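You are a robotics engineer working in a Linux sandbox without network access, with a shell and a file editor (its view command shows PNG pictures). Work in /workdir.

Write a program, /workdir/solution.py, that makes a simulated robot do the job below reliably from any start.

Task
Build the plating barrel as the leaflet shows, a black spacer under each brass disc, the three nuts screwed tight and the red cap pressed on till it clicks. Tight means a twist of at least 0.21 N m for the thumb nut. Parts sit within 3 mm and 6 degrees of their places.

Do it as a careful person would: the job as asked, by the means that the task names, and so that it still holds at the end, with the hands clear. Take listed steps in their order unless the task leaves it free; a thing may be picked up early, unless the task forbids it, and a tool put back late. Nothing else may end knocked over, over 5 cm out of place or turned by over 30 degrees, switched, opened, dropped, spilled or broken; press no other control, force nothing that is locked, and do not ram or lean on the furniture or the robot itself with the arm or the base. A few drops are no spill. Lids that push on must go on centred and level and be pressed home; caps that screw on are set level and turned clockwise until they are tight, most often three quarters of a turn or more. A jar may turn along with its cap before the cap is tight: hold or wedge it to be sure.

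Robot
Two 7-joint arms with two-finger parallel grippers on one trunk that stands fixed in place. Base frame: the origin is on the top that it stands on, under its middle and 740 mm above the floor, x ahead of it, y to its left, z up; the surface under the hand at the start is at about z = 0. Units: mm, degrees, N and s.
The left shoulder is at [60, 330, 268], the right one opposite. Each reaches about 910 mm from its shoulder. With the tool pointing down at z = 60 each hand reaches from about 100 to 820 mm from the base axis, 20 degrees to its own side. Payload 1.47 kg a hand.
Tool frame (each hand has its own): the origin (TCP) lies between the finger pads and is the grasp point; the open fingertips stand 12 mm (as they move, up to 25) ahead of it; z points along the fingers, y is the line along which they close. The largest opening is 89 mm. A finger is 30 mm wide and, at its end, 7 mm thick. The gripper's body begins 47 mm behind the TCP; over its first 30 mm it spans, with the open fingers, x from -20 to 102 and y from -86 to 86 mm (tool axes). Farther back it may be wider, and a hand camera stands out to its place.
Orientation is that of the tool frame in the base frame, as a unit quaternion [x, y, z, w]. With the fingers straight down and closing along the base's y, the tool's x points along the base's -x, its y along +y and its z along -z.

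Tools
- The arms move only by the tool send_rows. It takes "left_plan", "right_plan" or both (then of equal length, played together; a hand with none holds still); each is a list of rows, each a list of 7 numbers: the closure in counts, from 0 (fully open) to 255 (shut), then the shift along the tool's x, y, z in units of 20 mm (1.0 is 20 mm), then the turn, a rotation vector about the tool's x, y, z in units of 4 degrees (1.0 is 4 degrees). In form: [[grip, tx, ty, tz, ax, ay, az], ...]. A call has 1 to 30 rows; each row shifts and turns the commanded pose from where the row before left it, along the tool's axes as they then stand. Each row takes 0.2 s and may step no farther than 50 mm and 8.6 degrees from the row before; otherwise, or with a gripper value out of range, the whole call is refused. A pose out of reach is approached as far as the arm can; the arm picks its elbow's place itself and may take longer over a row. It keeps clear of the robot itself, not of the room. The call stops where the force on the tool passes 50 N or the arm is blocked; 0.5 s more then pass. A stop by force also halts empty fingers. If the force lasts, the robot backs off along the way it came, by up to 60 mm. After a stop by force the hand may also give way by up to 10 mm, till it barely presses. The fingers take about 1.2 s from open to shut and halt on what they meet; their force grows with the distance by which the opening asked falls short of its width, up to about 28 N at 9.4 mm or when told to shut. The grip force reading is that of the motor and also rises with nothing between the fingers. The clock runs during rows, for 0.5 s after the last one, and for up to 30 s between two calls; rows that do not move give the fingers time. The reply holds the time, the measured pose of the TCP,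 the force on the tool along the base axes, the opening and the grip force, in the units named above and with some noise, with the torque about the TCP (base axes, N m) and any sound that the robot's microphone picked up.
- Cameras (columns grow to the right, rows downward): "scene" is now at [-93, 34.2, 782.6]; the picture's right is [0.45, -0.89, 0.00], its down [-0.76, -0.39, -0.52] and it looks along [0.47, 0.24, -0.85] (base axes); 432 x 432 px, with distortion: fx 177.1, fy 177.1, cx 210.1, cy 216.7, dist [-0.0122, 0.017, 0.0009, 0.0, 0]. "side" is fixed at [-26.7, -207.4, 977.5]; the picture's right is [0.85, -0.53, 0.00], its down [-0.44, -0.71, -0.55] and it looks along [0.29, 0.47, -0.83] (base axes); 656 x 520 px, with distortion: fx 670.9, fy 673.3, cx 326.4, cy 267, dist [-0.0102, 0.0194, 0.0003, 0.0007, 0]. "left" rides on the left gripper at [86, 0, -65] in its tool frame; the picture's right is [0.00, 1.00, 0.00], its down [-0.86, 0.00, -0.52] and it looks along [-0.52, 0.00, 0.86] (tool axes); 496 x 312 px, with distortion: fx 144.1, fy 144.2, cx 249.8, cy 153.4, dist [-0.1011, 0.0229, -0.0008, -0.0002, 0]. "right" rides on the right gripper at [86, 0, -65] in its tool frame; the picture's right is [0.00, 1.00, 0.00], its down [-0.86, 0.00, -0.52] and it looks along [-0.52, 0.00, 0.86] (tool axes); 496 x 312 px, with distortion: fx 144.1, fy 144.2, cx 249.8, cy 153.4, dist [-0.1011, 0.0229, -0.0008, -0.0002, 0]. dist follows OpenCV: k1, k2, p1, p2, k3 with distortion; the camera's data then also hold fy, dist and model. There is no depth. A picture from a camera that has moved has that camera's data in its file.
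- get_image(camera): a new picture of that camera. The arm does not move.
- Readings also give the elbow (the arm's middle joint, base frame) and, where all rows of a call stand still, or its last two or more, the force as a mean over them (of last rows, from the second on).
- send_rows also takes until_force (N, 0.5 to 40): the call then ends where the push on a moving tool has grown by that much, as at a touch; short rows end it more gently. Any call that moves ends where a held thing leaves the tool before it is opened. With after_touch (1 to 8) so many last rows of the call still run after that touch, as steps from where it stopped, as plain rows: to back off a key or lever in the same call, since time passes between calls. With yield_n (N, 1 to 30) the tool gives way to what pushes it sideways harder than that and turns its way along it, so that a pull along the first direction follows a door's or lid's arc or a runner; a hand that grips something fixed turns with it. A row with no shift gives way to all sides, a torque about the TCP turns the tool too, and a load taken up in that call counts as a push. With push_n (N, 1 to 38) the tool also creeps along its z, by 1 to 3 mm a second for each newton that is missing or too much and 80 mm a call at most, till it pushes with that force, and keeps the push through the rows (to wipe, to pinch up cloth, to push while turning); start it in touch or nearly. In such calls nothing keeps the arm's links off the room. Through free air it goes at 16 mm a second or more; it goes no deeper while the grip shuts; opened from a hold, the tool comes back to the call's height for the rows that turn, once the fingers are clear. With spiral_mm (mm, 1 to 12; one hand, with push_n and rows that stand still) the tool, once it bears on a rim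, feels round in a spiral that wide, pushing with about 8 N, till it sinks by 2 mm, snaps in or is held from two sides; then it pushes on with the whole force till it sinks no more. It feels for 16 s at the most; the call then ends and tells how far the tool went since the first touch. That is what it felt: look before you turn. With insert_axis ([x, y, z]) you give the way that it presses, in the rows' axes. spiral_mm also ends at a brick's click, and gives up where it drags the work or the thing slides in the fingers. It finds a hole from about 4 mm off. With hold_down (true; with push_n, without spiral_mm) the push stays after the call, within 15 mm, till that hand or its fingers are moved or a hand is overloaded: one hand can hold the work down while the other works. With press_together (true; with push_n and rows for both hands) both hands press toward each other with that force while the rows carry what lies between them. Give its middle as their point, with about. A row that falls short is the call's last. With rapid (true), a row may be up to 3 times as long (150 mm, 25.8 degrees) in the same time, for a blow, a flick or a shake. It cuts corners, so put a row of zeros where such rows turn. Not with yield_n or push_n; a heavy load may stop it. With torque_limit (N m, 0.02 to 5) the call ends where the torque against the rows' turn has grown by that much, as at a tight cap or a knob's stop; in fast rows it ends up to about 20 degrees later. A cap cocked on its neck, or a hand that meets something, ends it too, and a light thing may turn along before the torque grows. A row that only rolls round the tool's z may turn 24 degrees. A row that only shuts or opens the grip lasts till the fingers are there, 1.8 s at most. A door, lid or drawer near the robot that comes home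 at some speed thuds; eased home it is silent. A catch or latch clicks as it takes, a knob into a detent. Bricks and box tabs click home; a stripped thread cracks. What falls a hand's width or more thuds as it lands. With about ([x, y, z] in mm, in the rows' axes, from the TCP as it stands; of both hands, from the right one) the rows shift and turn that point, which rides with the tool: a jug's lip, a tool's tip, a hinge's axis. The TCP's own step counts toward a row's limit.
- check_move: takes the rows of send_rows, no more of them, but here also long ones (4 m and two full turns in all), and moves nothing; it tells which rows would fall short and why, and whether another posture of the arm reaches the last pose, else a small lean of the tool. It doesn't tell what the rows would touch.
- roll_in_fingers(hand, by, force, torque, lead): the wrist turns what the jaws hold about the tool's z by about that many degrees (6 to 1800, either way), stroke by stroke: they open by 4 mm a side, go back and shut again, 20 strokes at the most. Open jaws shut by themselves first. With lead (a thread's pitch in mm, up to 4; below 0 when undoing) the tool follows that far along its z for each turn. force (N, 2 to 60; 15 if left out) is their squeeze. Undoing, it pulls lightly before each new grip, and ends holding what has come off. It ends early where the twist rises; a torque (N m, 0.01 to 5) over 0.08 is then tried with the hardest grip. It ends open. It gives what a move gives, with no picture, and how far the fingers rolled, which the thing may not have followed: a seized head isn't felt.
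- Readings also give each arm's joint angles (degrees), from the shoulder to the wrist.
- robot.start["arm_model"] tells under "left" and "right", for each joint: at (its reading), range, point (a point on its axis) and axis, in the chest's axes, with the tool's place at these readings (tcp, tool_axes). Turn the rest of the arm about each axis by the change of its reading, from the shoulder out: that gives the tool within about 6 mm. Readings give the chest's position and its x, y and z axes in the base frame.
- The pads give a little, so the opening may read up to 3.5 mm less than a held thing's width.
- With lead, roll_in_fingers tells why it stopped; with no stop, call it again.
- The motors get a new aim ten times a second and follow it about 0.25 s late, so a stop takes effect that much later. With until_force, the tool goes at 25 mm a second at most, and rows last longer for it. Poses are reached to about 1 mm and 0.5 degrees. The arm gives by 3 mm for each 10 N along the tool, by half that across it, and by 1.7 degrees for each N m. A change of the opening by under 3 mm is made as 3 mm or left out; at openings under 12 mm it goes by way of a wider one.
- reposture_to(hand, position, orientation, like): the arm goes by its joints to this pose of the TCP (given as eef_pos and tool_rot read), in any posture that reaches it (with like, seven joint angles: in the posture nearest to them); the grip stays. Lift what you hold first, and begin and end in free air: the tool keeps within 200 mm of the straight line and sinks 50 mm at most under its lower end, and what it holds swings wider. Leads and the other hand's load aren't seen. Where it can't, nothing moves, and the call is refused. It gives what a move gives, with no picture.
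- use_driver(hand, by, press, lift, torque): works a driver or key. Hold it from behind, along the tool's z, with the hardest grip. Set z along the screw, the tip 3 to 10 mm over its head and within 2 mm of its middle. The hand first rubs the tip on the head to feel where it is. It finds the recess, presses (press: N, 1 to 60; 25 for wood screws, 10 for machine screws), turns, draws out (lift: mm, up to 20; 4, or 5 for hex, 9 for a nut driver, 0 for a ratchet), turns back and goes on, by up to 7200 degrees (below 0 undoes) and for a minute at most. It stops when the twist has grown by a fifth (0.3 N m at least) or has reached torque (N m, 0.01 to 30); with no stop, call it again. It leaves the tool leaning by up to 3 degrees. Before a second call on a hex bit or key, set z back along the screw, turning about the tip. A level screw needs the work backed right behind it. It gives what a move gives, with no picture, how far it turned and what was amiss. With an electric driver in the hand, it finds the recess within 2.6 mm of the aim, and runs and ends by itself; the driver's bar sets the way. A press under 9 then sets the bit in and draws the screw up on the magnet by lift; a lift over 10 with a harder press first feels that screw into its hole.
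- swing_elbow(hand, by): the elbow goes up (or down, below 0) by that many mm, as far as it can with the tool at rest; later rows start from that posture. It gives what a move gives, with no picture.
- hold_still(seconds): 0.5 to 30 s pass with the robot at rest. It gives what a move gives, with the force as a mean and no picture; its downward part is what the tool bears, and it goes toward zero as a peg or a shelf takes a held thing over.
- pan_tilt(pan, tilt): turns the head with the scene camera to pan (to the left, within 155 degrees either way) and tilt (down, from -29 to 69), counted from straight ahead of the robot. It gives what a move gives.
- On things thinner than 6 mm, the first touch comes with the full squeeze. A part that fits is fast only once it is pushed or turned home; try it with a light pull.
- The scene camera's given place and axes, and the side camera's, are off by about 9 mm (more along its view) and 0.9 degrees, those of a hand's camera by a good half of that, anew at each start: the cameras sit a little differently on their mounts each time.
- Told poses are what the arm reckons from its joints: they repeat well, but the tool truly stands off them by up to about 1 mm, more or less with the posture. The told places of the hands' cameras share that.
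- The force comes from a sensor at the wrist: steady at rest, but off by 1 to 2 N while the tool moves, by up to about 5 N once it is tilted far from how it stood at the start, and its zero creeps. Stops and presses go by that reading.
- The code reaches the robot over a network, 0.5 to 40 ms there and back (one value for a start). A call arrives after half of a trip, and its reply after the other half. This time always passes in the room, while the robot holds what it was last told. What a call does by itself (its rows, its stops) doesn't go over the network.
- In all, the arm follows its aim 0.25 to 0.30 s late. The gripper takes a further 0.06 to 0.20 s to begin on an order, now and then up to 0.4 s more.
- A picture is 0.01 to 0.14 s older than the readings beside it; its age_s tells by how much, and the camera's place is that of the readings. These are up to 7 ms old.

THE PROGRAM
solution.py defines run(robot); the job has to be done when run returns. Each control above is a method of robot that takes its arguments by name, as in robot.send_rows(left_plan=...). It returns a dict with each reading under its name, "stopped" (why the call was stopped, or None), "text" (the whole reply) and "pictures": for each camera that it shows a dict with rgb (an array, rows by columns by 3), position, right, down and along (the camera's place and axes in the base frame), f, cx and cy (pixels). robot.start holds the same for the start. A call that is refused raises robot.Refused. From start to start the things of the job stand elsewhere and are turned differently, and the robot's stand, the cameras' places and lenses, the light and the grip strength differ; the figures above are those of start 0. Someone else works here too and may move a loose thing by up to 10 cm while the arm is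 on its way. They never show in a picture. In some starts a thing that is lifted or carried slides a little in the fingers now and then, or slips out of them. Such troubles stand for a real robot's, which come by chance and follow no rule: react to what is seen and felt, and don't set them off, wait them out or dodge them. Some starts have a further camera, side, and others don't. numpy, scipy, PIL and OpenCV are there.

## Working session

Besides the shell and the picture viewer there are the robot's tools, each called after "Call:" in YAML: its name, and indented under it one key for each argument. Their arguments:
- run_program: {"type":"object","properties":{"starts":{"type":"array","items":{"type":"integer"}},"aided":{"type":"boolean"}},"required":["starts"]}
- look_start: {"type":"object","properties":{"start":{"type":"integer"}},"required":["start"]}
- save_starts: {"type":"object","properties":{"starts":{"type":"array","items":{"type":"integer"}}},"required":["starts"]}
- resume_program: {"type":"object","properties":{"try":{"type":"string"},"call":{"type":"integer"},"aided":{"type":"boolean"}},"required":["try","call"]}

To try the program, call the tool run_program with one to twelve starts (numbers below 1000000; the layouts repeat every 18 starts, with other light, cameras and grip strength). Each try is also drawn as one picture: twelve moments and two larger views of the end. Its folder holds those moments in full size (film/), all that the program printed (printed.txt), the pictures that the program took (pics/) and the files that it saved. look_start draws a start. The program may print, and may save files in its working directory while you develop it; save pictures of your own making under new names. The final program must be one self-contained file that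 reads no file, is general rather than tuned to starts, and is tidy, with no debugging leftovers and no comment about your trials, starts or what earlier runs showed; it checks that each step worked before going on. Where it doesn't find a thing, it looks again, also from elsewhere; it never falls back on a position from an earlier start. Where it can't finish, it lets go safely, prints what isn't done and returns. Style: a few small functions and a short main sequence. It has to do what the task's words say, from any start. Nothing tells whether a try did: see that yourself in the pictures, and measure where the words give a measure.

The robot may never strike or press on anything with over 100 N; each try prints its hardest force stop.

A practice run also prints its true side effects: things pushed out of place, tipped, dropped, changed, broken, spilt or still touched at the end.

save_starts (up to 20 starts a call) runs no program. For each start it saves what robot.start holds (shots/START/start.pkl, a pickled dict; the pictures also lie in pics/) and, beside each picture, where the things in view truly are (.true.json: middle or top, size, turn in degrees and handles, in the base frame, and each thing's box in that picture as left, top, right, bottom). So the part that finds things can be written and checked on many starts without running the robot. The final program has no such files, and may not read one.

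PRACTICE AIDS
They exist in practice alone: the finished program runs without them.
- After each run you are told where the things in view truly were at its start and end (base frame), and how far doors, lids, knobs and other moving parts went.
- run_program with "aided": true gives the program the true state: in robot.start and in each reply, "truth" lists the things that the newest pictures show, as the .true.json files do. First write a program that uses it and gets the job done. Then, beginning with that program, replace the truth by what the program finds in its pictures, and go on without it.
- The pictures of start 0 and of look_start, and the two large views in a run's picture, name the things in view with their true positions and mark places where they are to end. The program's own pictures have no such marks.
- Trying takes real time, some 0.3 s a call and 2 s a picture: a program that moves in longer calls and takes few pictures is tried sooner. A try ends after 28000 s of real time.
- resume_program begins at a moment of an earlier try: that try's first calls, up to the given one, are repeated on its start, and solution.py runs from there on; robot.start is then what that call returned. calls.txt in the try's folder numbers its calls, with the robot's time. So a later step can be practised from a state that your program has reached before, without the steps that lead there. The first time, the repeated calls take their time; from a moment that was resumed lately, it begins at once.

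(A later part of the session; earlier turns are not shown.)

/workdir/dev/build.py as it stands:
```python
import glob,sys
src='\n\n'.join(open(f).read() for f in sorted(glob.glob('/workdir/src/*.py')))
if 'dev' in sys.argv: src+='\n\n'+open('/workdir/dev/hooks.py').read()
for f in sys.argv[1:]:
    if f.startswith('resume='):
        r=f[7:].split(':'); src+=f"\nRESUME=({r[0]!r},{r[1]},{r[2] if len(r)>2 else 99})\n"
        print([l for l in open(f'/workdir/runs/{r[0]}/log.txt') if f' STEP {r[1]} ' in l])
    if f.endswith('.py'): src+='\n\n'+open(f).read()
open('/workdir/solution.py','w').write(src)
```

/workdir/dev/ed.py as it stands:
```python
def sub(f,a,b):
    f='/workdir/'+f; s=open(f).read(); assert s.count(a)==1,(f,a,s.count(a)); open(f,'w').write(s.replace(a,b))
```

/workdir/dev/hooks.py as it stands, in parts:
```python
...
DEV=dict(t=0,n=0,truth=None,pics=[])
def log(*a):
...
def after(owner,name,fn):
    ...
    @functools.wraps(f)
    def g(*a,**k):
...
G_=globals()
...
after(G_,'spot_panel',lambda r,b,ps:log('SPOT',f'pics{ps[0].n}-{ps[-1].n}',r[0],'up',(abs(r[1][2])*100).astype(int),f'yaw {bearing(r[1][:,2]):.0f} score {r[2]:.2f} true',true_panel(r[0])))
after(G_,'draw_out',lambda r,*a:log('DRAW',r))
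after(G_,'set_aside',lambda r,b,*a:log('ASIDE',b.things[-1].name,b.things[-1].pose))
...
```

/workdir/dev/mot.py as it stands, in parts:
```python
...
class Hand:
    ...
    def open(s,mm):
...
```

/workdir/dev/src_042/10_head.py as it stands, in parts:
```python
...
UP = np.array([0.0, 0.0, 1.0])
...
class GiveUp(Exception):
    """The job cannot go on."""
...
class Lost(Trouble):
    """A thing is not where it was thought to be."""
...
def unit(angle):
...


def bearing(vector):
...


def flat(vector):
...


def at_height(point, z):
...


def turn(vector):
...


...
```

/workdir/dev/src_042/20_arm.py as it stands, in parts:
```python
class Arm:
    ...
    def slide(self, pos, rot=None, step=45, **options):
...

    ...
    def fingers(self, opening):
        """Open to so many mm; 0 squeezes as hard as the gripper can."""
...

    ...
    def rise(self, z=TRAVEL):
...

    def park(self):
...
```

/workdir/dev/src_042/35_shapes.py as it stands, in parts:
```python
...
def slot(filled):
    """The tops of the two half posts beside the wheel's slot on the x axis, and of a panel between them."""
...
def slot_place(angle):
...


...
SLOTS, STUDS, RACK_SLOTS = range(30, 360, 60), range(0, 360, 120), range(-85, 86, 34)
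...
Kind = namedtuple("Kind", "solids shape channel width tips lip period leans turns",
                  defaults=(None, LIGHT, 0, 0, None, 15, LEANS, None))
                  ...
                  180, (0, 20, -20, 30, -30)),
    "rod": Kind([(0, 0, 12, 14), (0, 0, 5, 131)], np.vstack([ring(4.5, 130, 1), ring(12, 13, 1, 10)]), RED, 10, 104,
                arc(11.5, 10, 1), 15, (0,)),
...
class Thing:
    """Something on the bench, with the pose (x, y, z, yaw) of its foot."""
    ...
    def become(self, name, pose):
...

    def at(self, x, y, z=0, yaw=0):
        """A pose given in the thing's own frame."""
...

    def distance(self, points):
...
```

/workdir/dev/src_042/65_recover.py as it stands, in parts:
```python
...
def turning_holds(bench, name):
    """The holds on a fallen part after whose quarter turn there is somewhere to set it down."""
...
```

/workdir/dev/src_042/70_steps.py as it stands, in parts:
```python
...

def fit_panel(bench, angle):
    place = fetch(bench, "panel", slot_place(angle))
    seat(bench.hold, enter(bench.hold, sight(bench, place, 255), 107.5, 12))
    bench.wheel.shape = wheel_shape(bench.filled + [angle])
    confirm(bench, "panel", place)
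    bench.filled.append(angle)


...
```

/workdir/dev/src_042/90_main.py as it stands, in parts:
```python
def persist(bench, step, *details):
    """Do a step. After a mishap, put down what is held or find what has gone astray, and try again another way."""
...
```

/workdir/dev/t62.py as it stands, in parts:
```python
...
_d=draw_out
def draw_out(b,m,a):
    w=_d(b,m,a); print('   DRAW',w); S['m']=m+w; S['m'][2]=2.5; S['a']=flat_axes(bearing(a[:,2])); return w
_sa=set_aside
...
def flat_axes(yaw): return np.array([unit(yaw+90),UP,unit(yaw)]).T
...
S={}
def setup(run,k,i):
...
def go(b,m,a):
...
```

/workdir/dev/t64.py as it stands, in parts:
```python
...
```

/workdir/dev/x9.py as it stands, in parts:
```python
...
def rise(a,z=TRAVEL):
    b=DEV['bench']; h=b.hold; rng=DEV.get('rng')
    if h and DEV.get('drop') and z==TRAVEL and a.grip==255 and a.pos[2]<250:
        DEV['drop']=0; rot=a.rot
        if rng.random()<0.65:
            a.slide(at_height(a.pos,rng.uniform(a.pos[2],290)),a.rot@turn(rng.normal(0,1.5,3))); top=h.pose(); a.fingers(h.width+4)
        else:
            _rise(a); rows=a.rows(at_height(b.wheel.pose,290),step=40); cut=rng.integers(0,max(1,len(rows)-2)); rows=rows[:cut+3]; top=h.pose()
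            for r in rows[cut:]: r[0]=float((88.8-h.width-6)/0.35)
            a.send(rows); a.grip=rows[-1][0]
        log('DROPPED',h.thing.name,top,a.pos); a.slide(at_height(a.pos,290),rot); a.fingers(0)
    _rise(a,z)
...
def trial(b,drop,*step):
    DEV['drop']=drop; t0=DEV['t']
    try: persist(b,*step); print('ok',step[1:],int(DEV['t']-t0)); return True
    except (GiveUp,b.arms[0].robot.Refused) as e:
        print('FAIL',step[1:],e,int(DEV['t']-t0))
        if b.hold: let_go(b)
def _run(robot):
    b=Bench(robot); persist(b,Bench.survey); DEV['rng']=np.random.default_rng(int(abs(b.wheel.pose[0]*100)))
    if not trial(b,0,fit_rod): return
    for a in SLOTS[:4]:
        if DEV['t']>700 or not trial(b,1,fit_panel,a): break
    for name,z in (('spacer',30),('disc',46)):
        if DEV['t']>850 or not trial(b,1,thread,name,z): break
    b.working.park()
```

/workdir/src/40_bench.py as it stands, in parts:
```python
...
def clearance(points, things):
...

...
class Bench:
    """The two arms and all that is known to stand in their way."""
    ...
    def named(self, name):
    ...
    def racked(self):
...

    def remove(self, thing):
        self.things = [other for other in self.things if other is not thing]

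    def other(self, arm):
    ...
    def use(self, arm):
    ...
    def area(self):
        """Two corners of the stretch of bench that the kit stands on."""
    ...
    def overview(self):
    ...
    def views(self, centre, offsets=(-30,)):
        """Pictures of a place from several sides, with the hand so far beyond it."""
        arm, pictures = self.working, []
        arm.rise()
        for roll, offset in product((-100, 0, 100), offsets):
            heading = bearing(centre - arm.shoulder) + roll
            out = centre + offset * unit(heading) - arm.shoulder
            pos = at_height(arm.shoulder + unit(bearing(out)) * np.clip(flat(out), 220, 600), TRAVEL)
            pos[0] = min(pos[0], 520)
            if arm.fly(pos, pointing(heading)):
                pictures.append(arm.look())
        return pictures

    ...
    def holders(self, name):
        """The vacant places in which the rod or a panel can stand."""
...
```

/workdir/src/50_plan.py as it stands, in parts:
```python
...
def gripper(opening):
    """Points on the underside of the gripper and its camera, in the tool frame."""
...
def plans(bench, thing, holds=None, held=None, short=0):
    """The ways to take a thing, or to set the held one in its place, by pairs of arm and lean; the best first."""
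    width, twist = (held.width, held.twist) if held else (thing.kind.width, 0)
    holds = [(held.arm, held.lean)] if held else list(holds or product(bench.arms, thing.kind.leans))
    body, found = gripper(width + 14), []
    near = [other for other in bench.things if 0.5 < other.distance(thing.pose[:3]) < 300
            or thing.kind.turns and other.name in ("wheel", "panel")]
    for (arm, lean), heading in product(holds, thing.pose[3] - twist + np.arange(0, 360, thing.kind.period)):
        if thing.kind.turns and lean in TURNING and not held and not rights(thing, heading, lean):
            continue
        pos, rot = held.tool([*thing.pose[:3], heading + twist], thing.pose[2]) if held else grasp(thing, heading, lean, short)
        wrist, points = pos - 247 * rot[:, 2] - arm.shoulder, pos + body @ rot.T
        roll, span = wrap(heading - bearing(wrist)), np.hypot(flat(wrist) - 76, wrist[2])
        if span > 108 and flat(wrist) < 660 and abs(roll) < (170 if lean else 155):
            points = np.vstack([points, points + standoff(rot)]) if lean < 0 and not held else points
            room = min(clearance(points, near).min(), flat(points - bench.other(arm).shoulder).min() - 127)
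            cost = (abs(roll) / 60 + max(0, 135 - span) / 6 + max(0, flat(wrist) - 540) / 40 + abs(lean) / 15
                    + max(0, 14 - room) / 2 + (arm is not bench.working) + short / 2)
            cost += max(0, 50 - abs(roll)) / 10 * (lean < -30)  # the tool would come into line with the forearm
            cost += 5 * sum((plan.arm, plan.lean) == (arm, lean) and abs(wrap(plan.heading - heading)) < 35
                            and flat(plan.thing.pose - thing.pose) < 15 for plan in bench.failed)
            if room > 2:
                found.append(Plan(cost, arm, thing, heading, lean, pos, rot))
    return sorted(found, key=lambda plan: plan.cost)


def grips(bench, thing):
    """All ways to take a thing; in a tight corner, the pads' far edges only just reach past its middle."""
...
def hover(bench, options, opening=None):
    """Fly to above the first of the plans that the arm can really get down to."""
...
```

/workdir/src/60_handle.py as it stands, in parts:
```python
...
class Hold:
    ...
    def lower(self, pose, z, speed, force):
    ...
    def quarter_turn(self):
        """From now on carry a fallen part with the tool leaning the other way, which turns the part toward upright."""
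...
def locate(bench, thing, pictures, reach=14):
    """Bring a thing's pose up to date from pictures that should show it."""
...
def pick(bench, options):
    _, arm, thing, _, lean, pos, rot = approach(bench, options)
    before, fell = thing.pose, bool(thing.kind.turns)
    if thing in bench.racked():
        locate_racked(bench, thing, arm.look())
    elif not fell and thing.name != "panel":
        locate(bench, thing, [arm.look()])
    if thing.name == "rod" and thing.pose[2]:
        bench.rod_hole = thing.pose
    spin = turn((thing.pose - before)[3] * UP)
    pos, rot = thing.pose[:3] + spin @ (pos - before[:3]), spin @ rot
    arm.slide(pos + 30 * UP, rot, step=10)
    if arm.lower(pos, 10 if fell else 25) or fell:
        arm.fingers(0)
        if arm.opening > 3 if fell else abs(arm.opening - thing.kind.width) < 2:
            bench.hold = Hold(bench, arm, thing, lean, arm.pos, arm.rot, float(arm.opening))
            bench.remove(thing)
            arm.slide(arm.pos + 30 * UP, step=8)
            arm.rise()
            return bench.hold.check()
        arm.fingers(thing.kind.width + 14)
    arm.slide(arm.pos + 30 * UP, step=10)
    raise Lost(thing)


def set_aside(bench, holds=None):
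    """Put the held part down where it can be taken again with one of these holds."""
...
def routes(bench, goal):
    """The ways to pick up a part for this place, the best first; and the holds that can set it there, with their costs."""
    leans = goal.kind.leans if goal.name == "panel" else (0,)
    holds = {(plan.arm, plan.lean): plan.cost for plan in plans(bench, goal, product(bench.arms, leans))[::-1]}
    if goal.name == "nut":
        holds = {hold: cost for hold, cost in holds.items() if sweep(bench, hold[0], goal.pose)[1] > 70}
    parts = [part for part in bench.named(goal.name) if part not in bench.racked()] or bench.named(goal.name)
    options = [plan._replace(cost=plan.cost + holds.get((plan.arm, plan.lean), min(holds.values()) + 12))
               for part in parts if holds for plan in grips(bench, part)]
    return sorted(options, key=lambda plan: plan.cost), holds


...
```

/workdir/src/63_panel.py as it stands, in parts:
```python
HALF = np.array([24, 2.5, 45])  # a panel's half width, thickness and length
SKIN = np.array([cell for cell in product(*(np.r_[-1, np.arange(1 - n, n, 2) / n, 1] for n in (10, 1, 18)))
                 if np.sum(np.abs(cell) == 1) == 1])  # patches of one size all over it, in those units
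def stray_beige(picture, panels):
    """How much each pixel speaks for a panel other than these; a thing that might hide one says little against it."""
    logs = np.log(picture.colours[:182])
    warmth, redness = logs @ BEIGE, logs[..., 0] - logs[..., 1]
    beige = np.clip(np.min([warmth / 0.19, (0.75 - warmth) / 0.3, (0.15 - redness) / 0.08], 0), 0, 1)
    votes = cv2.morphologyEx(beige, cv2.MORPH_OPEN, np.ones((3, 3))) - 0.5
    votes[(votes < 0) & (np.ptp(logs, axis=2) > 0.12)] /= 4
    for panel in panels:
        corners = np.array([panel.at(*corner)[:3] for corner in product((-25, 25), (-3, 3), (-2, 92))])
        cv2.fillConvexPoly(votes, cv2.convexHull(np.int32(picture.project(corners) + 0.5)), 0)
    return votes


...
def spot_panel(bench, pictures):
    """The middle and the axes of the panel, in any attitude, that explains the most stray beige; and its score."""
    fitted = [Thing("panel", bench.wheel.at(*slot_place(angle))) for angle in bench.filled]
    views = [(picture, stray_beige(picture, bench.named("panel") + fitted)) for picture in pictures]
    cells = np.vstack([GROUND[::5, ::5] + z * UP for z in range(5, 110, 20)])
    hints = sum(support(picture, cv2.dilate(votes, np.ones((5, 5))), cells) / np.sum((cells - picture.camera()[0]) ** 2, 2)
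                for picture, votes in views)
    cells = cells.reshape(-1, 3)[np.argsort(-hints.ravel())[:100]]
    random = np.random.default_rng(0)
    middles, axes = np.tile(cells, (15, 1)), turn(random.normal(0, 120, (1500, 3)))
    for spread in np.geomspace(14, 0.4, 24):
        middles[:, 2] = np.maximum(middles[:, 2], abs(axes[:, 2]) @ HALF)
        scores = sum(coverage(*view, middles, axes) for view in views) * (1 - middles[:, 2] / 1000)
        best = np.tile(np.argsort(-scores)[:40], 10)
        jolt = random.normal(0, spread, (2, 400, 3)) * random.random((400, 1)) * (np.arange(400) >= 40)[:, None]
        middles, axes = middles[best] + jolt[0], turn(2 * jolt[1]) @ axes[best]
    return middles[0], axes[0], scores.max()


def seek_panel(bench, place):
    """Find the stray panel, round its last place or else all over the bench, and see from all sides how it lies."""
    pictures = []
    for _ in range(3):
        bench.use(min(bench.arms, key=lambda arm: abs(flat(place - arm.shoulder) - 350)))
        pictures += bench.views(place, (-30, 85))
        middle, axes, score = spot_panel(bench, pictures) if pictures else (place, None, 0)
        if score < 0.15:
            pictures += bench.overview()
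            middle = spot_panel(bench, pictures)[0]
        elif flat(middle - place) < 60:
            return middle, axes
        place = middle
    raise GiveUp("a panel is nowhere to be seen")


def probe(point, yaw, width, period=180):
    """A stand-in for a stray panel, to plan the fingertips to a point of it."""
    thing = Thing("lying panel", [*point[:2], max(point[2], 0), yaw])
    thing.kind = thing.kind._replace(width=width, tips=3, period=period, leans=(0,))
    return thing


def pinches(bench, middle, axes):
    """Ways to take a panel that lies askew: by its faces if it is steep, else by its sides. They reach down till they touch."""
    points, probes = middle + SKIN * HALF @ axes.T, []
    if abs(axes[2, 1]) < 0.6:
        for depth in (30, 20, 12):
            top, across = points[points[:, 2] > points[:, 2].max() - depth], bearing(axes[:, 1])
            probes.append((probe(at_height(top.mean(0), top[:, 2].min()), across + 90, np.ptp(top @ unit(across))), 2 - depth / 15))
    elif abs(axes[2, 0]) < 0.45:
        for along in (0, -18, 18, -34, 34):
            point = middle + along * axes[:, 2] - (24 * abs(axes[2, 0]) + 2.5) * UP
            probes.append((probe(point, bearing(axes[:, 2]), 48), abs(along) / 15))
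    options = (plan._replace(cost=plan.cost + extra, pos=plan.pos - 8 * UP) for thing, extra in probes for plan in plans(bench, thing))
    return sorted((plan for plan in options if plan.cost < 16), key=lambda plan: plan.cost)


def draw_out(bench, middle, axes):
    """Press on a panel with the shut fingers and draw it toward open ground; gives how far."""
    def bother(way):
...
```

```bash
cd /workdir && python3 - <<'E'
import sys; sys.path.insert(0,'dev')
from ed import sub
s=open('src/63_panel.py').read()
head=s[:s.index('def seek_panel')]
tail='''def seek_panel(bench, place):
    """Find the stray panel, round its last place or else all over the bench, and see from all sides how it lies."""
    pictures = []
    for _ in range(4):
        bench.use(min(bench.arms, key=lambda arm: abs(flat(place - arm.shoulder) - 350)))
        pictures += bench.views(place, (-30, 85))
        middle, axes, score = spot_panel(bench, pictures) if pictures else (place, None, 0)
        if score < 0.15:
            pictures += bench.overview()
            middle, axes, score = spot_panel(bench, pictures)
        elif flat(middle - place) < 60:
            return middle, axes
        place = middle if score > 0.1 else bench.wheel.pose[:3]
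    raise GiveUp("a panel is nowhere to be seen")


def probe(point, yaw, **traits):
    """A stand-in for a stray panel, to plan the fingertips to a point of it."""
    thing = Thing("lying panel", [*point[:2], max(point[2], 0), yaw])
    thing.kind = thing.kind._replace(tips=3, **traits)
    return thing


def pinches(bench, middle, axes):
    """Ways to take a panel that lies askew: by its faces if it is steep, else by its sides. They reach down till they touch."""
    points, grabs = middle + SKIN * HALF @ axes.T, []
    if abs(axes[2, 1]) < 0.6:
        for depth in (30, 20, 12):
            top, across = points[points[:, 2] > points[:, 2].max() - depth], bearing(axes[:, 1])
            grabs.append((at_height(top.mean(0), top[:, 2].min()), across + 90, np.ptp(top @ unit(across)), 2 - depth / 15, 8))
    elif abs(axes[2, 0]) < 0.45:
        grabs = [(middle + along * axes[:, 2] - (24 * abs(axes[2, 0]) + 2.5) * UP, bearing(axes[:, 2]), 48, abs(along) / 15, 18)
                 for along in (0, -18, 18, -34, 34)]
    options = [plan._replace(cost=plan.cost + extra, pos=plan.pos - deeper * UP) for point, yaw, width, extra, deeper in grabs
               if all(panel.distance(point) > width / 2 + 7 for panel in bench.named("panel"))
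               for plan in plans(bench, probe(point, yaw, width=width, leans=(0,)))]
    return sorted((plan for plan in options if plan.cost < 16), key=lambda plan: plan.cost)


def presses(bench, middle, axes):
    """Ways to press on a panel and draw it toward open ground, with the shift. The fingertips hold only along their width."""
    def bother(way):
        path = clearance((footprint + np.linspace(0, way, int(flat(way) / 10))[:, None]), bench.things)
        end = Thing("lying panel", [*(middle + way)[:2], 0, bearing(axes[:, 2])])
        return (50 * np.sum(np.mean(path < 1, 1)) + flat(way) / 10 + flat(end.pose[:2] - np.clip(end.pose[:2], *bench.area()))
                - min(path[-1].min(), 30) / 2 + 20 * (not plans(bench, end, product(bench.arms, [0]))))

    def passable(plan, way):
        shifts = np.vstack([np.linspace(0, way, 6)[1:], way - plan.thing.pose[2] * UP])
        return clearance(plan.pos + gripper(0) @ plan.rot.T + shifts[:, None], bench.things).min() > 2

    footprint = (middle + SKIN[::7] * HALF @ axes.T) * [1, 1, 0]
    spots = [middle + axes @ [x, 0, z] + 2.5 * UP for x, z in product((0, -14, 14), (0, -30, 30))]
    touches = [plan for point in spots for plan in plans(bench, probe(point, bearing(axes[:, 2]), width=-14, period=30))]
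    for way in sorted((reach * unit(angle) for reach in (40, 70, 100, 130) for angle in range(0, 360, 15)), key=bother)[:20]:
        lead = unit(bearing(way))
        options = sorted((plan for plan in touches if abs(unit(plan.heading) @ lead) > 0.85),
                         key=lambda plan: plan.cost + flat(plan.thing.pose[:3] - middle - 20 * lead) / 10 + plan.pos[2] / 10)
        if options := list(islice((plan for plan in options if passable(plan, way)), 6)):
            return options, way
    raise GiveUp("a panel lies where the hands cannot get at it")


def draw_out(bench, options, way):
    """Press on a panel with the shut fingers and draw it along; gives how far the hand went."""
    plan = hover(bench, options)
    arm = plan.arm
    arm.fingers(0)
    arm.slide(plan.pos + 40 * UP, step=30)
    if not arm.lower(plan.pos - 15 * UP, 15, 3):
        for _ in range(5):
            if flat(plan.pos + way - arm.pos) > 10:
                arm.slide(at_height(plan.pos + way, arm.pos[2]), step=4.5, push_n=5)
    arm.slide(arm.pos + 30 * UP, step=10)
    arm.rise()
    return at_height(arm.pos - plan.pos, 0)


def panel_at_hand(bench):
    return any(grips(bench, panel) for panel in bench.named("panel"))


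def leave(bench, panel, points):
    """Leave a stray panel lying if it is clear of the wheel and another can be had: an empty rack leaves more room."""
    panel.become("stray panel", panel.pose * [1, 1, 0, 1])
    panel.solids = [(*abs((points - panel.pose[:3]) @ turn(panel.pose[3] * UP)).max(0)[:2], 0, points[:, 2].max())]
    bench.things.append(panel)
    if np.all(flat(points - bench.wheel.pose[:3]) > 58 + 0.3 * points[:, 2]) and panel_at_hand(bench):
        return True
    bench.remove(panel)
    return False


def stand_panel(bench, panel):
    """Work a stray panel into the open, a move at a time, and stand it up."""
    for _ in range(8):
        bench.remove(panel)
        middle, axes = seek_panel(bench, panel.pose[:3])
        points, up = middle + SKIN * HALF @ axes.T, abs(axes[2]).argmax()
        alone = clearance(points * [1, 1, 0], bench.things).min() > 8
        settled = alone or abs(axes[2, up]) > 0.993 and middle[2] - HALF[up] < 5
        slots = [slot.pose for slot in bench.holders("panel") + bench.slots(set(SLOTS) - set(bench.filled))
                 if flat(slot.pose[:3] - middle) < 12 and abs(axes[2, 2]) > 0.98]
        pose = slots[0] if slots else [*middle[:2], 0, bearing(axes[:, 2 * (up < 2)])]
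        panel.become("panel", pose)
        if slots or up == 2 and settled:
            return bench.things.append(panel)
        if leave(bench, panel, points):
            return
        panel.become("lying panel" if up else "lying edgewise panel", pose)
        if options := settled and plans(bench, panel, turning_holds(bench, panel.name)):
            rack = bench.named("rack")[0]
            locate(bench, rack, bench.views(rack.pose[:3]))
            pick(bench, options)
            bench.hold.quarter_turn()
            return set_aside(bench)
        panel.become("lying panel", [*middle[:2], points[:, 2].min(), pose[3]])
        if options := pinches(bench, middle, axes):
            pick(bench, options)
            hold = bench.hold
            hold.thing, hold.offset = panel, hold.offset + (panel.pose - hold.thing.pose)[:3] @ hold.arm.rot
            set_aside(bench, turning_holds(bench, panel.name))
        else:
            panel.pose[:3] += draw_out(bench, *presses(bench, middle, axes))
    raise GiveUp("a panel cannot be stood up")
'''
open('src/63_panel.py','w').write(head+tail)
f='src/63_panel.py'
sub(f,'''        corners = np.array([panel.at(*corner)[:3] for corner in product((-25, 25), (-3, 3), (-2, 92))])
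''','''        x, y, _, top = panel.solids[0]
        corners = np.array([panel.at(*corner)[:3] for corner in product((-x - 1, x + 1), (-y - 0.5, y + 0.5), (-2, top + 2))])
''')
sub(f,'''    fitted = [Thing("panel", bench.wheel.at(*slot_place(angle))) for angle in bench.filled]
    views = [(picture, stray_beige(picture, bench.named("panel") + fitted)) for picture in pictures]
''','''    known = bench.named("panel") + bench.named("stray panel") + bench.slots(bench.filled)
    views = [(picture, stray_beige(picture, known)) for picture in pictures]
''')
sub(f,'''    cells = cells.reshape(-1, 3)[np.argsort(-hints.ravel())[:100]]
''','''    hints[clearance(cells, bench.named("leaflet") + bench.named("wall")) < 10] = -1
    cells = cells.reshape(-1, 3)[np.argsort(-hints.ravel())[:100]]
''')
f='src/40_bench.py'
sub(f,'''    def remove(self, thing):''','''    def slots(self, angles):
        """Panels as they would stand in these slots of the wheel."""
        return [Thing("panel", self.wheel.at(*slot_place(angle))) for angle in angles]

    def remove(self, thing):''')
sub(f,'''        """Pictures of a place from several sides, with the hand so far beyond it."""
        arm, pictures = self.working, []
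''','''        """Pictures of a place from several sides, with the hand so far beyond it, but over the kit."""
        arm, pictures, centre = self.working, [], at_height(np.clip(centre[:2], *self.area()), 0)
''')
sub('src/35_shapes.py','''    "rod": Kind(''','''    "stray panel": Kind([]),
    "rod": Kind(''')
sub('src/50_plan.py','''< 300
            or thing.kind.turns and other.name in ("wheel", "panel")]''','''< 300
            or other.name == "stray panel" or thing.kind.turns and other.name in ("wheel", "panel")]''')
sub('src/70_steps.py','''def fit_panel(bench, angle):
''','''def fit_panel(bench, angle):
    if bench.named("stray panel") and not bench.hold and not panel_at_hand(bench):
        raise Lost(bench.named("stray panel")[0])
''')
E
grep -n "def area" -A4 src/40_bench.py; grep -n "self.remove(thing)" -B2 -A3 src/40_bench.py
```

```text
133:    def area(self):
134-        """Two corners of the stretch of bench that the kit stands on."""
135-        ys = [thing.pose[1] for thing in self.things if thing.name in ("tray", "rack", "wheel")]
136-        return (100, min(ys) - 60), (470, max(ys) + 280)
137-
214-    def find_again(self, thing):
215-        """Look for the wheel, the plate or the rack after it has moved: first nearby, then all over the bench."""
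216:        self.remove(thing)
217-        pictures = self.views(thing.pose[:3])
218-        for reach in (200, 2000):
219-            pictures += self.overview() if reach > 200 or not pictures else []
```

```bash
cd /workdir && python3 - <<'E'
import sys; sys.path.insert(0,'dev')
from ed import sub
sub('src/63_panel.py','panel.become("stray panel", panel.pose * [1, 1, 0, 1])','panel.become("stray panel", panel.pose)')
f='src/60_handle.py'
sub(f,'''    parts = [part for part in bench.named(goal.name) if part not in bench.racked()] or bench.named(goal.name)
''','')
sub(f,'''               for part in parts if holds for plan in grips(bench, part)]
''','''               for part in bench.named(goal.name) if holds for plan in grips(bench, part)]
    options = [plan for plan in options if plan.thing not in bench.racked()] or options
''')
sub(f,"    arm.slide(pos + 30 * UP, rot, step=10)\n    if arm.lower(pos, 10","    arm.slide(pos + (45 if fell else 30) * UP, rot, step=10)\n    if arm.lower(pos, 10")
sub('dev/hooks.py',"after(G_,'draw_out',lambda r,*a:log('DRAW',r))","after(G_,'draw_out',lambda r,b,o,w:log('DRAW',r,'of',w))\nafter(G_,'leave',lambda r,*a:r and log('DRAW not: left lying'))")
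sub('dev/t62.py','''def draw_out(b,m,a):
    w=_d(b,m,a); print('   DRAW',w); S['m']=m+w; S['m'][2]=2.5; S['a']=flat_axes(bearing(a[:,2])); return w''','''def draw_out(b,o,w):
    w=_d(b,o,w); print('   DRAW',w); S['m']=S['m']+w; S['m'][2]=2.5; S['a']=flat_axes(bearing(S['a'][:,2])); return w''')
E
cd dev; cat > t69.py <<'E'
from t62 import *
def tilted(yaw,roll,pitch): return turn(yaw*UP)@turn([0,-pitch,0])@turn([roll,0,0])@flat_axes(0)
for run,k,i,m,a in (('042_start15',26,15,(283,359,3),flat_axes(175)),('042_start4',86,4,(255,141,3),flat_axes(27)),('042_start6',38,6,(285,176,17),tilted(115,16,6)),('042_start8',90,8,(278,235,15),tilted(5,20,4)),
   ('042_start0',26,0,(285,520,9),tilted(-10,6,1)),('042_start11',26,11,(296,125,12),tilted(138,9,0)),('042_start7',26,7,(263,210,68),tilted(3,0,63)),('042_start9',43,9,(210,365,48),tilted(92,78,35))):
    b,R=setup(run,k,i); print(run); n=len(b.things); go(b,m,a)
    while panel_at_hand(b) and b.named('stray panel'): b.remove([p for p in b.named('panel') if grips(b,p)][0])
    print('  left in rack',len(b.named('panel')))
    for s in b.named('stray panel'): b.remove(s); go(b,m,a)
E
timeout 550 python3 t69.py | cut -c1-130
```

```text
042_start15
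  seek [283. 359.   3.] [0. 1. 0.]
  time 0.0
  left in rack 0
  seek [283. 359.   3.] [0. 1. 0.]
   hover lying panel left [314.11 370.33   5.5  175.  ] 355.0 0 7.1 [314.11 370.33  33.5 ]
   DRAW [0. 0. 0.]
  seek [283.  359.    2.5] [0. 1. 0.]
   hover lying panel left [314.11 370.33   5.   175.  ] 355.0 0 6.1 [314.11 370.33  33.  ]
   DRAW [0. 0. 0.]
  seek [283.  359.    2.5] [0. 1. 0.]
   hover lying panel left [314.11 370.33   5.   175.  ] 355.0 0 6.1 [314.11 370.33  33.  ]
   DRAW [0. 0. 0.]
  seek [283.  359.    2.5] [0. 1. 0.]
   hover lying panel left [314.11 370.33   5.   175.  ] 355.0 0 6.1 [314.11 370.33  33.  ]
   DRAW [0. 0. 0.]
  seek [283.  359.    2.5] [0. 1. 0.]
   hover lying panel left [314.11 370.33   5.   175.  ] 355.0 0 6.1 [314.11 370.33  33.  ]
   DRAW [0. 0. 0.]
  seek [283.  359.    2.5] [0. 1. 0.]
   hover lying panel left [314.11 370.33   5.   175.  ] 355.0 0 6.1 [314.11 370.33  33.  ]
   DRAW [0. 0. 0.]
  seek [283.  359.    2.5] [0. 1. 0.]
   hover lying panel left [314.11 370.33   5.   175.  ] 355.0 0 6.1 [314.11 370.33  33.  ]
   DRAW [0. 0. 0.]
  seek [283.  359.    2.5] [0. 1. 0.]
   hover lying panel left [314.11 370.33   5.   175.  ] 355.0 0 6.1 [314.11 370.33  33.  ]
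   DRAW [0. 0. 0.]
FAIL GiveUp('a panel cannot be stood up')
  time 11.2
042_start4
  seek [255. 141.   3.] [0. 1. 0.]
  time 0.0
  left in rack 0
  seek [255. 141.   3.] [0. 1. 0.]
   hover lying panel right [221.91 139.85   5.5   27.  ] 357.0 -20 2.7 [222.59 139.82  37.12]
   DRAW [0. 0. 0.]
  seek [255.  141.    2.5] [0. 1. 0.]
   hover lying panel right [221.91 139.85   5.    27.  ] 357.0 -20 2.7 [222.59 139.82  36.62]
   DRAW [0. 0. 0.]
  seek [255.  141.    2.5] [0. 1. 0.]
   hover lying panel right [221.91 139.85   5.    27.  ] 357.0 -20 2.7 [222.59 139.82  36.62]
   DRAW [0. 0. 0.]
  seek [255.  141.    2.5] [0. 1. 0.]
   hover lying panel right [221.91 139.85   5.    27.  ] 357.0 -20 2.7 [222.59 139.82  36.62]
   DRAW [0. 0. 0.]
  seek [255.  141.    2.5] [0. 1. 0.]
   hover lying panel right [221.91 139.85   5.    27.  ] 357.0 -20 2.7 [222.59 139.82  36.62]
   DRAW [0. 0. 0.]
  seek [255.  141.    2.5] [0. 1. 0.]
   hover lying panel right [221.91 139.85   5.    27.  ] 357.0 -20 2.7 [222.59 139.82  36.62]
   DRAW [0. 0. 0.]
  seek [255.  141.    2.5] [0. 1. 0.]
   hover lying panel right [221.91 139.85   5.    27.  ] 357.0 -20 2.7 [222.59 139.82  36.62]
   DRAW [0. 0. 0.]
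  seek [255.  141.    2.5] [0. 1. 0.]
   hover lying panel right [221.91 139.85   5.    27.  ] 357.0 -20 2.7 [222.59 139.82  36.62]
   DRAW [0. 0. 0.]
FAIL GiveUp('a panel cannot be stood up')
  time 21.3
042_start6
  seek [285. 176.  17.] [0.27 0.96 0.1 ]
   hover lying panel left [297.03 182.05  15.66 115.  ] 175.0 -35 10.3 [301.93 181.62  47.74]
   DRAW [0. 0. 0.]
  seek [285.  176.    2.5] [0. 1. 0.]
   hover lying panel left [297.69 181.92   5.   115.  ] 175.0 -35 9.1 [302.59 181.49  37.08]
   DRAW [0. 0. 0.]
  seek [285.  176.    2.5] [0. 1. 0.]
   hover lying panel left [297.69 181.92   5.   115.  ] 175.0 -35 9.1 [302.59 181.49  37.08]
   DRAW [0. 0. 0.]
  seek [285.  176.    2.5] [0. 1. 0.]
   hover lying panel left [297.69 181.92   5.   115.  ] 175.0 -35 9.1 [302.59 181.49  37.08]
   DRAW [0. 0. 0.]
  seek [285.  176.    2.5] [0. 1. 0.]
   hover lying panel left [297.69 181.92   5.   115.  ] 175.0 -35 9.1 [302.59 181.49  37.08]
   DRAW [0. 0. 0.]
  seek [285.  176.    2.5] [0. 1. 0.]
   hover lying panel left [297.69 181.92   5.   115.  ] 175.0 -35 9.1 [302.59 181.49  37.08]
   DRAW [0. 0. 0.]
  seek [285.  176.    2.5] [0. 1. 0.]
   hover lying panel left [297.69 181.92   5.   115.  ] 175.0 -35 9.1 [302.59 181.49  37.08]
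   DRAW [0. 0. 0.]
  seek [285.  176.    2.5] [0. 1. 0.]
   hover lying panel left [297.69 181.92   5.   115.  ] 175.0 -35 9.1 [302.59 181.49  37.08]
   DRAW [0. 0. 0.]
FAIL GiveUp('a panel cannot be stood up')
  time 28.1
  left in rack 5
042_start8
  seek [278. 235.  15.] [0.34 0.94 0.07]
  time 0.0
  left in rack 0
  seek [278. 235.  15.] [0.34 0.94 0.07]
   hover lying panel left [306.33 250.68  24.37   5.  ] 5.0 35 9.4 [311.23 251.11  56.45]
   DRAW [0. 0. 0.]
  seek [278.  235.    2.5] [0. 1. 0.]
FAIL GiveUp('a panel lies where the hands cannot get at it')
  time 3.3
042_start0
  seek [285. 520.   9.] [0.1  0.99 0.02]
  time 0.0
  left in rack 0
  seek [285. 520.   9.] [0.1  0.99 0.02]
   hover lying panel left [314.54 514.79  12.02 -10.  ] 20.0 0 1.3 [314.54 514.79  40.02]
   DRAW [0. 0. 0.]
  seek [285.  520.    2.5] [0. 1. 0.]
   hover lying panel left [316.98 528.58   5.   -10.  ] 20.0 0 0.3 [316.98 528.58  33.  ]
   DRAW [0. 0. 0.]
  seek [285.  520.    2.5] [0. 1. 0.]
   hover lying panel left [316.98 528.58   5.   -10.  ] 20.0 0 0.3 [316.98 528.58  33.  ]
   DRAW [0. 0. 0.]
  seek [285.  520.    2.5] [0. 1. 0.]
   hover lying panel left [316.98 528.58   5.   -10.  ] 20.0 0 0.3 [316.98 528.58  33.  ]
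   DRAW [0. 0. 0.]
  seek [285.  520.    2.5] [0. 1. 0.]
   hover lying panel left [316.98 528.58   5.   -10.  ] 20.0 0 0.3 [316.98 528.58  33.  ]
   DRAW [0. 0. 0.]
  seek [285.  520.    2.5] [0. 1. 0.]
   hover lying panel left [316.98 528.58   5.   -10.  ] 20.0 0 0.3 [316.98 528.58  33.  ]
   DRAW [0. 0. 0.]
  seek [285.  520.    2.5] [0. 1. 0.]
   hover lying panel left [316.98 528.58   5.   -10.  ] 20.0 0 0.3 [316.98 528.58  33.  ]
   DRAW [0. 0. 0.]
  seek [285.  520.    2.5] [0. 1. 0.]
   hover lying panel left [316.98 528.58   5.   -10.  ] 20.0 0 0.3 [316.98 528.58  33.  ]
   DRAW [0. 0. 0.]
FAIL GiveUp('a panel cannot be stood up')
  time 10.9
042_start11
  seek [296. 125.  12.] [0.16 0.99 0.  ]
  time 0.0
  left in rack 0
  seek [296. 125.  12.] [0.16 0.99 0.  ]
   hover lying panel right [327.55 115.2   12.31 138.  ] 18.0 20 3.1 [326.9  114.99  43.93]
   DRAW [0. 0. 0.]
  seek [296.  125.    2.5] [0. 1. 0.]
   hover lying panel left [305.37 135.4    5.   138.  ] 18.0 20 3.1 [304.72 135.19  36.62]
   DRAW [0. 0. 0.]
  seek [296.  125.    2.5] [0. 1. 0.]
   hover lying panel left [305.37 135.4    5.   138.  ] 18.0 20 2.1 [304.72 135.19  36.62]
   DRAW [0. 0. 0.]
  seek [296.  125.    2.5] [0. 1. 0.]
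   hover lying panel left [305.37 135.4    5.   138.  ] 18.0 20 2.1 [304.72 135.19  36.62]
   DRAW [0. 0. 0.]
  seek [296.  125.    2.5] [0. 1. 0.]
   hover lying panel left [305.37 135.4    5.   138.  ] 18.0 20 2.1 [304.72 135.19  36.62]
   DRAW [0. 0. 0.]
  seek [296.  125.    2.5] [0. 1. 0.]
   hover lying panel left [305.37 135.4    5.   138.  ] 18.0 20 2.1 [304.72 135.19  36.62]
   DRAW [0. 0. 0.]
  seek [296.  125.    2.5] [0. 1. 0.]
   hover lying panel left [305.37 135.4    5.   138.  ] 18.0 20 2.1 [304.72 135.19  36.62]
   DRAW [0. 0. 0.]
  seek [296.  125.    2.5] [0. 1. 0.]
   hover lying panel left [305.37 135.4    5.   138.  ] 18.0 20 2.1 [304.72 135.19  36.62]
   DRAW [0. 0. 0.]
FAIL GiveUp('a panel cannot be stood up')
  time 25.1
042_start7
  seek [263. 210.  68.] [0.   0.45 0.89]
  time 0.0
  left in rack 1
  seek [263. 210.  68.] [0.   0.45 0.89]
   hover lying panel left [277.33 196.73  97.23   3.  ] 273.0 0 7.8 [277.33 196.73 125.23]
   DRAW [0. 0. 0.]
  seek [263.  210.    2.5] [0. 1. 0.]
  time 7.0
042_start9
  seek [210. 365.  48.] [0.8  0.17 0.57]
  time 0.0
  left in rack 1
  seek [210. 365.  48.] [0.8  0.17 0.57]
FAIL GiveUp('a panel lies where the hands cannot get at it')
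  time 4.3
```

```bash
cd /workdir && python3 - <<'E'
import sys; sys.path.insert(0,'dev')
from ed import sub
f='src/63_panel.py'
sub(f,'''            return options, way
    raise GiveUp("a panel lies where the hands cannot get at it")
''','''            return options, way
    return None
''')
sub(f,'''        else:
            panel.pose[:3] += draw_out(bench, *presses(bench, middle, axes))
    raise GiveUp("a panel cannot be stood up")''','''        elif found := presses(bench, middle, axes):
            panel.pose[:3] += draw_out(bench, *found)
        elif leave(bench, panel, points * [1, 1, 0]):  # it will sink once the panel that it leans on is gone
            return
        else:
            raise GiveUp("a panel lies where the hands cannot get at it")
    raise GiveUp("a panel cannot be stood up")''')
s=open('dev/x9.py').read()
s=s.replace("if h and DEV.get('drop') and","if h and DEV.get('drop') and not h.thing.kind.turns and")
s=s[:s.index('def _run')]+'''def _run(robot):
    b=Bench(robot); persist(b,Bench.survey); DEV['rng']=rng=np.random.default_rng(int(abs(b.wheel.pose[0]*100)))
    if not trial(b,0,fit_rod): return
    k=rng.integers(0,4); ok=True
    for i,a in enumerate(SLOTS):
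        if not trial(b,i in(k,5),fit_panel,a): ok=False; break
    for step in [(fit_plate,),(fit_nut,0),(fit_bush,),(fit_cap,)]:
        if DEV['t']>900 or not trial(b,1,*step): break
    b.working.park()
'''
s=s.replace("print('ok',step[1:],int(DEV['t']-t0))","drop and print('ok',step[0].__name__[4:],int(DEV['t']-t0))").replace("print('FAIL',step[1:],e","print('FAIL',step[0].__name__[4:],e")
s+='''
_print=print
def print(*a):
    if not str(a[0]).startswith('Trouble'): _print(*a)
'''
open('dev/x10.py','w').write(s)
E
python3 dev/build.py dev dev/x10.py && python3 dev/t64.py && cd dev && timeout 200 python3 t62.py | tail -3
```

```text
undefined set()
unused ['__getattr__'] []
040_start36
  seek [249.  135.    2.5] [0. 1. 0.]
  time 0.0
```

Call:
run_program:
  starts: [0,1,2,4,5,6,7,8,9,10,13,15]
  aided: true

```text
start 0: the program crashed; ended at 0 s after 0 calls; force stops 0; side effects: none; picture: runs/043_start0/film.png
truly, at the start (base frame, mm): barrel gear wheel middle [300.0, 238.0, 65.0], turned -91.0 degrees; punched panel middle [197.0, 415.0, 53.0], turned -77.0 degrees; punched panel middle [230.0, 423.0, 53.0], turned -77.0 degrees; punched panel middle [263.0, 431.0, 53.0], turned -77.0 degrees; punched panel middle [296.0, 438.0, 53.0], turned -77.0 degrees; punched panel middle [329.0, 446.0, 53.0], turned -77.0 degrees; punched panel middle [363.0, 454.0, 53.0], turned -77.0 degrees; contact rod middle [350.0, 55.0, 74.0], turned -90.0 degrees; spacer middle [432.0, 322.0, 8.0], turned -93.0 degrees; contact disc middle [429.0, 268.0, 4.0], turned -123.0 degrees; spacer middle [447.0, 171.0, 8.0], turned 116.0 degrees; contact disc middle [288.0, -1.0, 22.0], turned -90.0 degrees; spacer middle [170.0, 223.0, 8.0], turned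 -7.0 degrees; contact disc middle [288.0, -57.0, 22.0], turned -90.0 degrees; end plate middle [237.0, 614.0, 12.0], turned 161.0 degrees; bearing bush middle [161.0, 284.0, 11.0], turned -16.0 degrees
truly, at the end (base frame, mm): barrel gear wheel middle [300.0, 238.0, 65.0], turned -91.0 degrees; punched panel middle [197.0, 415.0, 53.0], turned -77.0 degrees; punched panel middle [230.0, 423.0, 53.0], turned -77.0 degrees; punched panel middle [263.0, 431.0, 53.0], turned -77.0 degrees; punched panel middle [296.0, 438.0, 53.0], turned -77.0 degrees; punched panel middle [329.0, 446.0, 53.0], turned -77.0 degrees; punched panel middle [363.0, 454.0, 53.0], turned -77.0 degrees; contact rod middle [350.0, 55.0, 74.0], turned -90.0 degrees; spacer middle [432.0, 322.0, 8.0], turned -93.0 degrees; contact disc middle [429.0, 268.0, 4.0], turned -123.0 degrees; spacer middle [447.0, 171.0, 8.0], turned 116.0 degrees; contact disc middle [288.0, -1.0, 22.0], turned -90.0 degrees; spacer middle [170.0, 223.0, 8.0], turned -7.0 degrees; contact disc middle [288.0, -57.0, 22.0], turned -90.0 degrees; end plate middle [237.0, 614.0, 12.0], turned 161.0 degrees; bearing bush middle [161.0, 284.0, 11.0], turned -16.0 degrees
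Traceback (most recent call last):
  File "solution.py", line 1665, in run
    try: _run(Spy(robot))
         ~~~~^^^^^^^^^^^^
  File "solution.py", line 1691, in _run
    b=Bench(robot); persist(b,Bench.survey); DEV['rng']=rng=np.random.default_rng(int(abs(b.wheel.pose[0]*100)))
                    ~~~~~~~^^^^^^^^^^^^^^^^
  File "solution.py", line 1653, in persist
    log('STEP',DEV['step'],step.__name__,*details)
    ~~~^^^^^^^^^^^^^^^^^^^^^^^^^^^^^^^^^^^^^^^^^^^
  File "solution.py", line 1555, in log
    with open('log.txt','a') as f: print(f"{DEV['t']:6.1f} #{DEV['n']}",*a,file=f)
                                   ~~~~~^^^^^^^^^^^^^^^^^^^^^^^^^^^^^^^^^^^^^^^^^^
TypeError: print() got an unexpected keyword argument 'file'

During handling of the above exception, another exception occurred:

Traceback (most recent call last):
  File "solution.py", line 1666, in run
    except Exception: log(traceback.format_exc()); print(traceback.format_exc()[-600:])
                      ~~~^^^^^^^^^^^^^^^^^^^^^^^^
  File "solution.py", line 1555, in log
    with open('log.txt','a') as f: print(f"{DEV['t']:6.1f} #{DEV['n']}",*a,file=f)
                                   ~~~~~^^^^^^^^^^^^^^^^^^^^^^^^^^^^^^^^^^^^^^^^^^
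TypeError: print() got an unexpected keyword argument 'file'

start 1: the program crashed; ended at 0 s after 0 calls; force stops 0; side effects: none; picture: runs/043_start1/film.png
truly, at the start (base frame, mm): barrel gear wheel middle [316.0, 316.0, 65.0], turned -81.0 degrees; punched panel middle [112.0, 481.0, 53.0], turned -69.0 degrees; punched panel middle [144.0, 493.0, 53.0], turned -69.0 degrees; punched panel middle [176.0, 506.0, 53.0], turned -69.0 degrees; punched panel middle [207.0, 518.0, 53.0], turned -69.0 degrees; punched panel middle [239.0, 530.0, 53.0], turned -69.0 degrees; punched panel middle [271.0, 542.0, 53.0], turned -69.0 degrees; contact rod middle [358.0, 166.0, 74.0], turned -87.0 degrees; spacer middle [131.0, 199.0, 8.0], turned 72.0 degrees; contact disc middle [181.0, 243.0, 4.0], turned -173.0 degrees; spacer middle [183.0, 294.0, 8.0], turned -100.0 degrees; contact disc middle [299.0, 107.0, 22.0], turned -87.0 degrees; spacer middle [196.0, 337.0, 8.0], turned -59.0 degrees; contact disc middle [302.0, 51.0, 22.0], turned -87.0 degrees; end plate middle [168.0, 697.0, 12.0], turned -6.0 degrees; bearing bush middle [448.0, 141.0, 11.0], turned 116.0 degrees
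truly, at the end (base frame, mm): barrel gear wheel middle [316.0, 316.0, 65.0], turned -81.0 degrees; punched panel middle [112.0, 481.0, 53.0], turned -69.0 degrees; punched panel middle [144.0, 493.0, 53.0], turned -69.0 degrees; punched panel middle [176.0, 506.0, 53.0], turned -69.0 degrees; punched panel middle [207.0, 518.0, 53.0], turned -69.0 degrees; punched panel middle [239.0, 530.0, 53.0], turned -69.0 degrees; punched panel middle [271.0, 542.0, 53.0], turned -69.0 degrees; contact rod middle [358.0, 166.0, 74.0], turned -87.0 degrees; spacer middle [131.0, 199.0, 8.0], turned 72.0 degrees; contact disc middle [181.0, 243.0, 4.0], turned -173.0 degrees; spacer middle [183.0, 294.0, 8.0], turned -100.0 degrees; contact disc middle [299.0, 107.0, 22.0], turned -87.0 degrees; spacer middle [196.0, 337.0, 8.0], turned -59.0 degrees; contact disc middle [302.0, 51.0, 22.0], turned -87.0 degrees; end plate middle [168.0, 697.0, 12.0], turned -6.0 degrees; bearing bush middle [448.0, 141.0, 11.0], turned 116.0 degrees
Traceback (most recent call last):
  File "solution.py", line 1665, in run
    try: _run(Spy(robot))
         ~~~~^^^^^^^^^^^^
  File "solution.py", line 1691, in _run
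    b=Bench(robot); persist(b,Bench.survey); DEV['rng']=rng=np.random.default_rng(int(abs(b.wheel.pose[0]*100)))
                    ~~~~~~~^^^^^^^^^^^^^^^^
  File "solution.py", line 1653, in persist
    log('STEP',DEV['step'],step.__name__,*details)
    ~~~^^^^^^^^^^^^^^^^^^^^^^^^^^^^^^^^^^^^^^^^^^^
  File "solution.py", line 1555, in log
    with open('log.txt','a') as f: print(f"{DEV['t']:6.1f} #{DEV['n']}",*a,file=f)
                                   ~~~~~^^^^^^^^^^^^^^^^^^^^^^^^^^^^^^^^^^^^^^^^^^
TypeError: print() got an unexpected keyword argument 'file'

During handling of the above exception, another exception occurred:

Traceback (most recent call last):
  File "solution.py", line 1666, in run
    except Exception: log(traceback.format_exc()); print(traceback.format_exc()[-600:])
                      ~~~^^^^^^^^^^^^^^^^^^^^^^^^
  File "solution.py", line 1555, in log
    with open('log.txt','a') as f: print(f"{DEV['t']:6.1f} #{DEV['n']}",*a,file=f)
                                   ~~~~~^^^^^^^^^^^^^^^^^^^^^^^^^^^^^^^^^^^^^^^^^^
TypeError: print() got an unexpected keyword argument 'file'

start 2: the program crashed; ended at 0 s after 0 calls; force stops 0; side effects: none; picture: runs/043_start2/film.png
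truly, at the start (base frame, mm): barrel gear wheel middle [308.0, 171.0, 65.0], turned -89.0 degrees; punched panel middle [230.0, 310.0, 53.0], turned -90.0 degrees; punched panel middle [264.0, 310.0, 53.0], turned -90.0 degrees; punched panel middle [298.0, 310.0, 53.0], turned -90.0 degrees; punched panel middle [332.0, 310.0, 53.0], turned -90.0 degrees; punched panel middle [366.0, 310.0, 53.0], turned -90.0 degrees; punched panel middle [400.0, 310.0, 53.0], turned -90.0 degrees; contact rod middle [387.0, -49.0, 74.0], turned -94.0 degrees; spacer middle [410.0, 58.0, 8.0], turned 163.0 degrees; contact disc middle [163.0, 238.0, 4.0], turned -114.0 degrees; spacer middle [192.0, 36.0, 8.0], turned 2.0 degrees; contact disc middle [146.0, 60.0, 4.0], turned 120.0 degrees; spacer middle [175.0, 159.0, 8.0], turned -74.0 degrees; contact disc middle [317.0, -156.0, 22.0], turned -94.0 degrees; end plate middle [328.0, 487.0, 12.0], turned 26.0 degrees; bearing bush middle [425.0, 112.0, 11.0], turned 94.0 degrees
truly, at the end (base frame, mm): barrel gear wheel middle [308.0, 171.0, 65.0], turned -89.0 degrees; punched panel middle [230.0, 310.0, 53.0], turned -90.0 degrees; punched panel middle [264.0, 310.0, 53.0], turned -90.0 degrees; punched panel middle [298.0, 310.0, 53.0], turned -90.0 degrees; punched panel middle [332.0, 310.0, 53.0], turned -90.0 degrees; punched panel middle [366.0, 310.0, 53.0], turned -90.0 degrees; punched panel middle [400.0, 310.0, 53.0], turned -90.0 degrees; contact rod middle [387.0, -49.0, 74.0], turned -94.0 degrees; spacer middle [410.0, 58.0, 8.0], turned 163.0 degrees; contact disc middle [163.0, 238.0, 4.0], turned -114.0 degrees; spacer middle [192.0, 36.0, 8.0], turned 2.0 degrees; contact disc middle [146.0, 60.0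, 4.0], turned 120.0 degrees; spacer middle [175.0, 159.0, 8.0], turned -74.0 degrees; contact disc middle [317.0, -156.0, 22.0], turned -94.0 degrees; end plate middle [328.0, 487.0, 12.0], turned 26.0 degrees; bearing bush middle [425.0, 112.0, 11.0], turned 94.0 degrees
Traceback (most recent call last):
  File "solution.py", line 1665, in run
    try: _run(Spy(robot))
         ~~~~^^^^^^^^^^^^
  File "solution.py", line 1691, in _run
    b=Bench(robot); persist(b,Bench.survey); DEV['rng']=rng=np.random.default_rng(int(abs(b.wheel.pose[0]*100)))
                    ~~~~~~~^^^^^^^^^^^^^^^^
  File "solution.py", line 1653, in persist
    log('STEP',DEV['step'],step.__name__,*details)
    ~~~^^^^^^^^^^^^^^^^^^^^^^^^^^^^^^^^^^^^^^^^^^^
  File "solution.py", line 1555, in log
    with open('log.txt','a') as f: print(f"{DEV['t']:6.1f} #{DEV['n']}",*a,file=f)
                                   ~~~~~^^^^^^^^^^^^^^^^^^^^^^^^^^^^^^^^^^^^^^^^^^
TypeError: print() got an unexpected keyword argument 'file'

During handling of the above exception, another exception occurred:

Traceback (most recent call last):
  File "solution.py", line 1666, in run
    except Exception: log(traceback.format_exc()); print(traceback.format_exc()[-600:])
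                      ~~~^^^^^^^^^^^^^^^^^^^^^^^^
  File "solution.py", line 1555, in log
    with open('log.txt','a') as f: print(f"{DEV['t']:6.1f} #{DEV['n']}",*a,file=f)
                                   ~~~~~^^^^^^^^^^^^^^^^^^^^^^^^^^^^^^^^^^^^^^^^^^
TypeError: print() got an unexpected keyword argument 'file'

start 4: the program crashed; ended at 0 s after 0 calls; force stops 0; side effects: none; picture: runs/043_start4/film.png
truly, at the start (base frame, mm): barrel gear wheel middle [290.0, 40.0, 65.0], turned -90.0 degrees; punched panel middle [172.0, 209.0, 53.0], turned -84.0 degrees; punched panel middle [206.0, 212.0, 53.0], turned -84.0 degrees; punched panel middle [240.0, 216.0, 53.0], turned -84.0 degrees; punched panel middle [274.0, 220.0, 53.0], turned -84.0 degrees; punched panel middle [308.0, 223.0, 53.0], turned -84.0 degrees; punched panel middle [341.0, 227.0, 53.0], turned -84.0 degrees; contact rod middle [374.0, -138.0, 74.0], turned -92.0 degrees; spacer middle [131.0, 39.0, 8.0], turned 73.0 degrees; contact disc middle [421.0, -45.0, 4.0], turned 73.0 degrees; spacer middle [184.0, -26.0, 8.0], turned 159.0 degrees; contact disc middle [459.0, -311.0, 4.0], turned -21.0 degrees; spacer middle [246.0, -246.0, 26.0], turned -92.0 degrees; contact disc middle [308.0, -248.0, 22.0], turned -92.0 degrees; end plate middle [273.0, 399.0, 12.0], turned 63.0 degrees; bearing bush middle [94.0, -33.0, 11.0], turned 124.0 degrees
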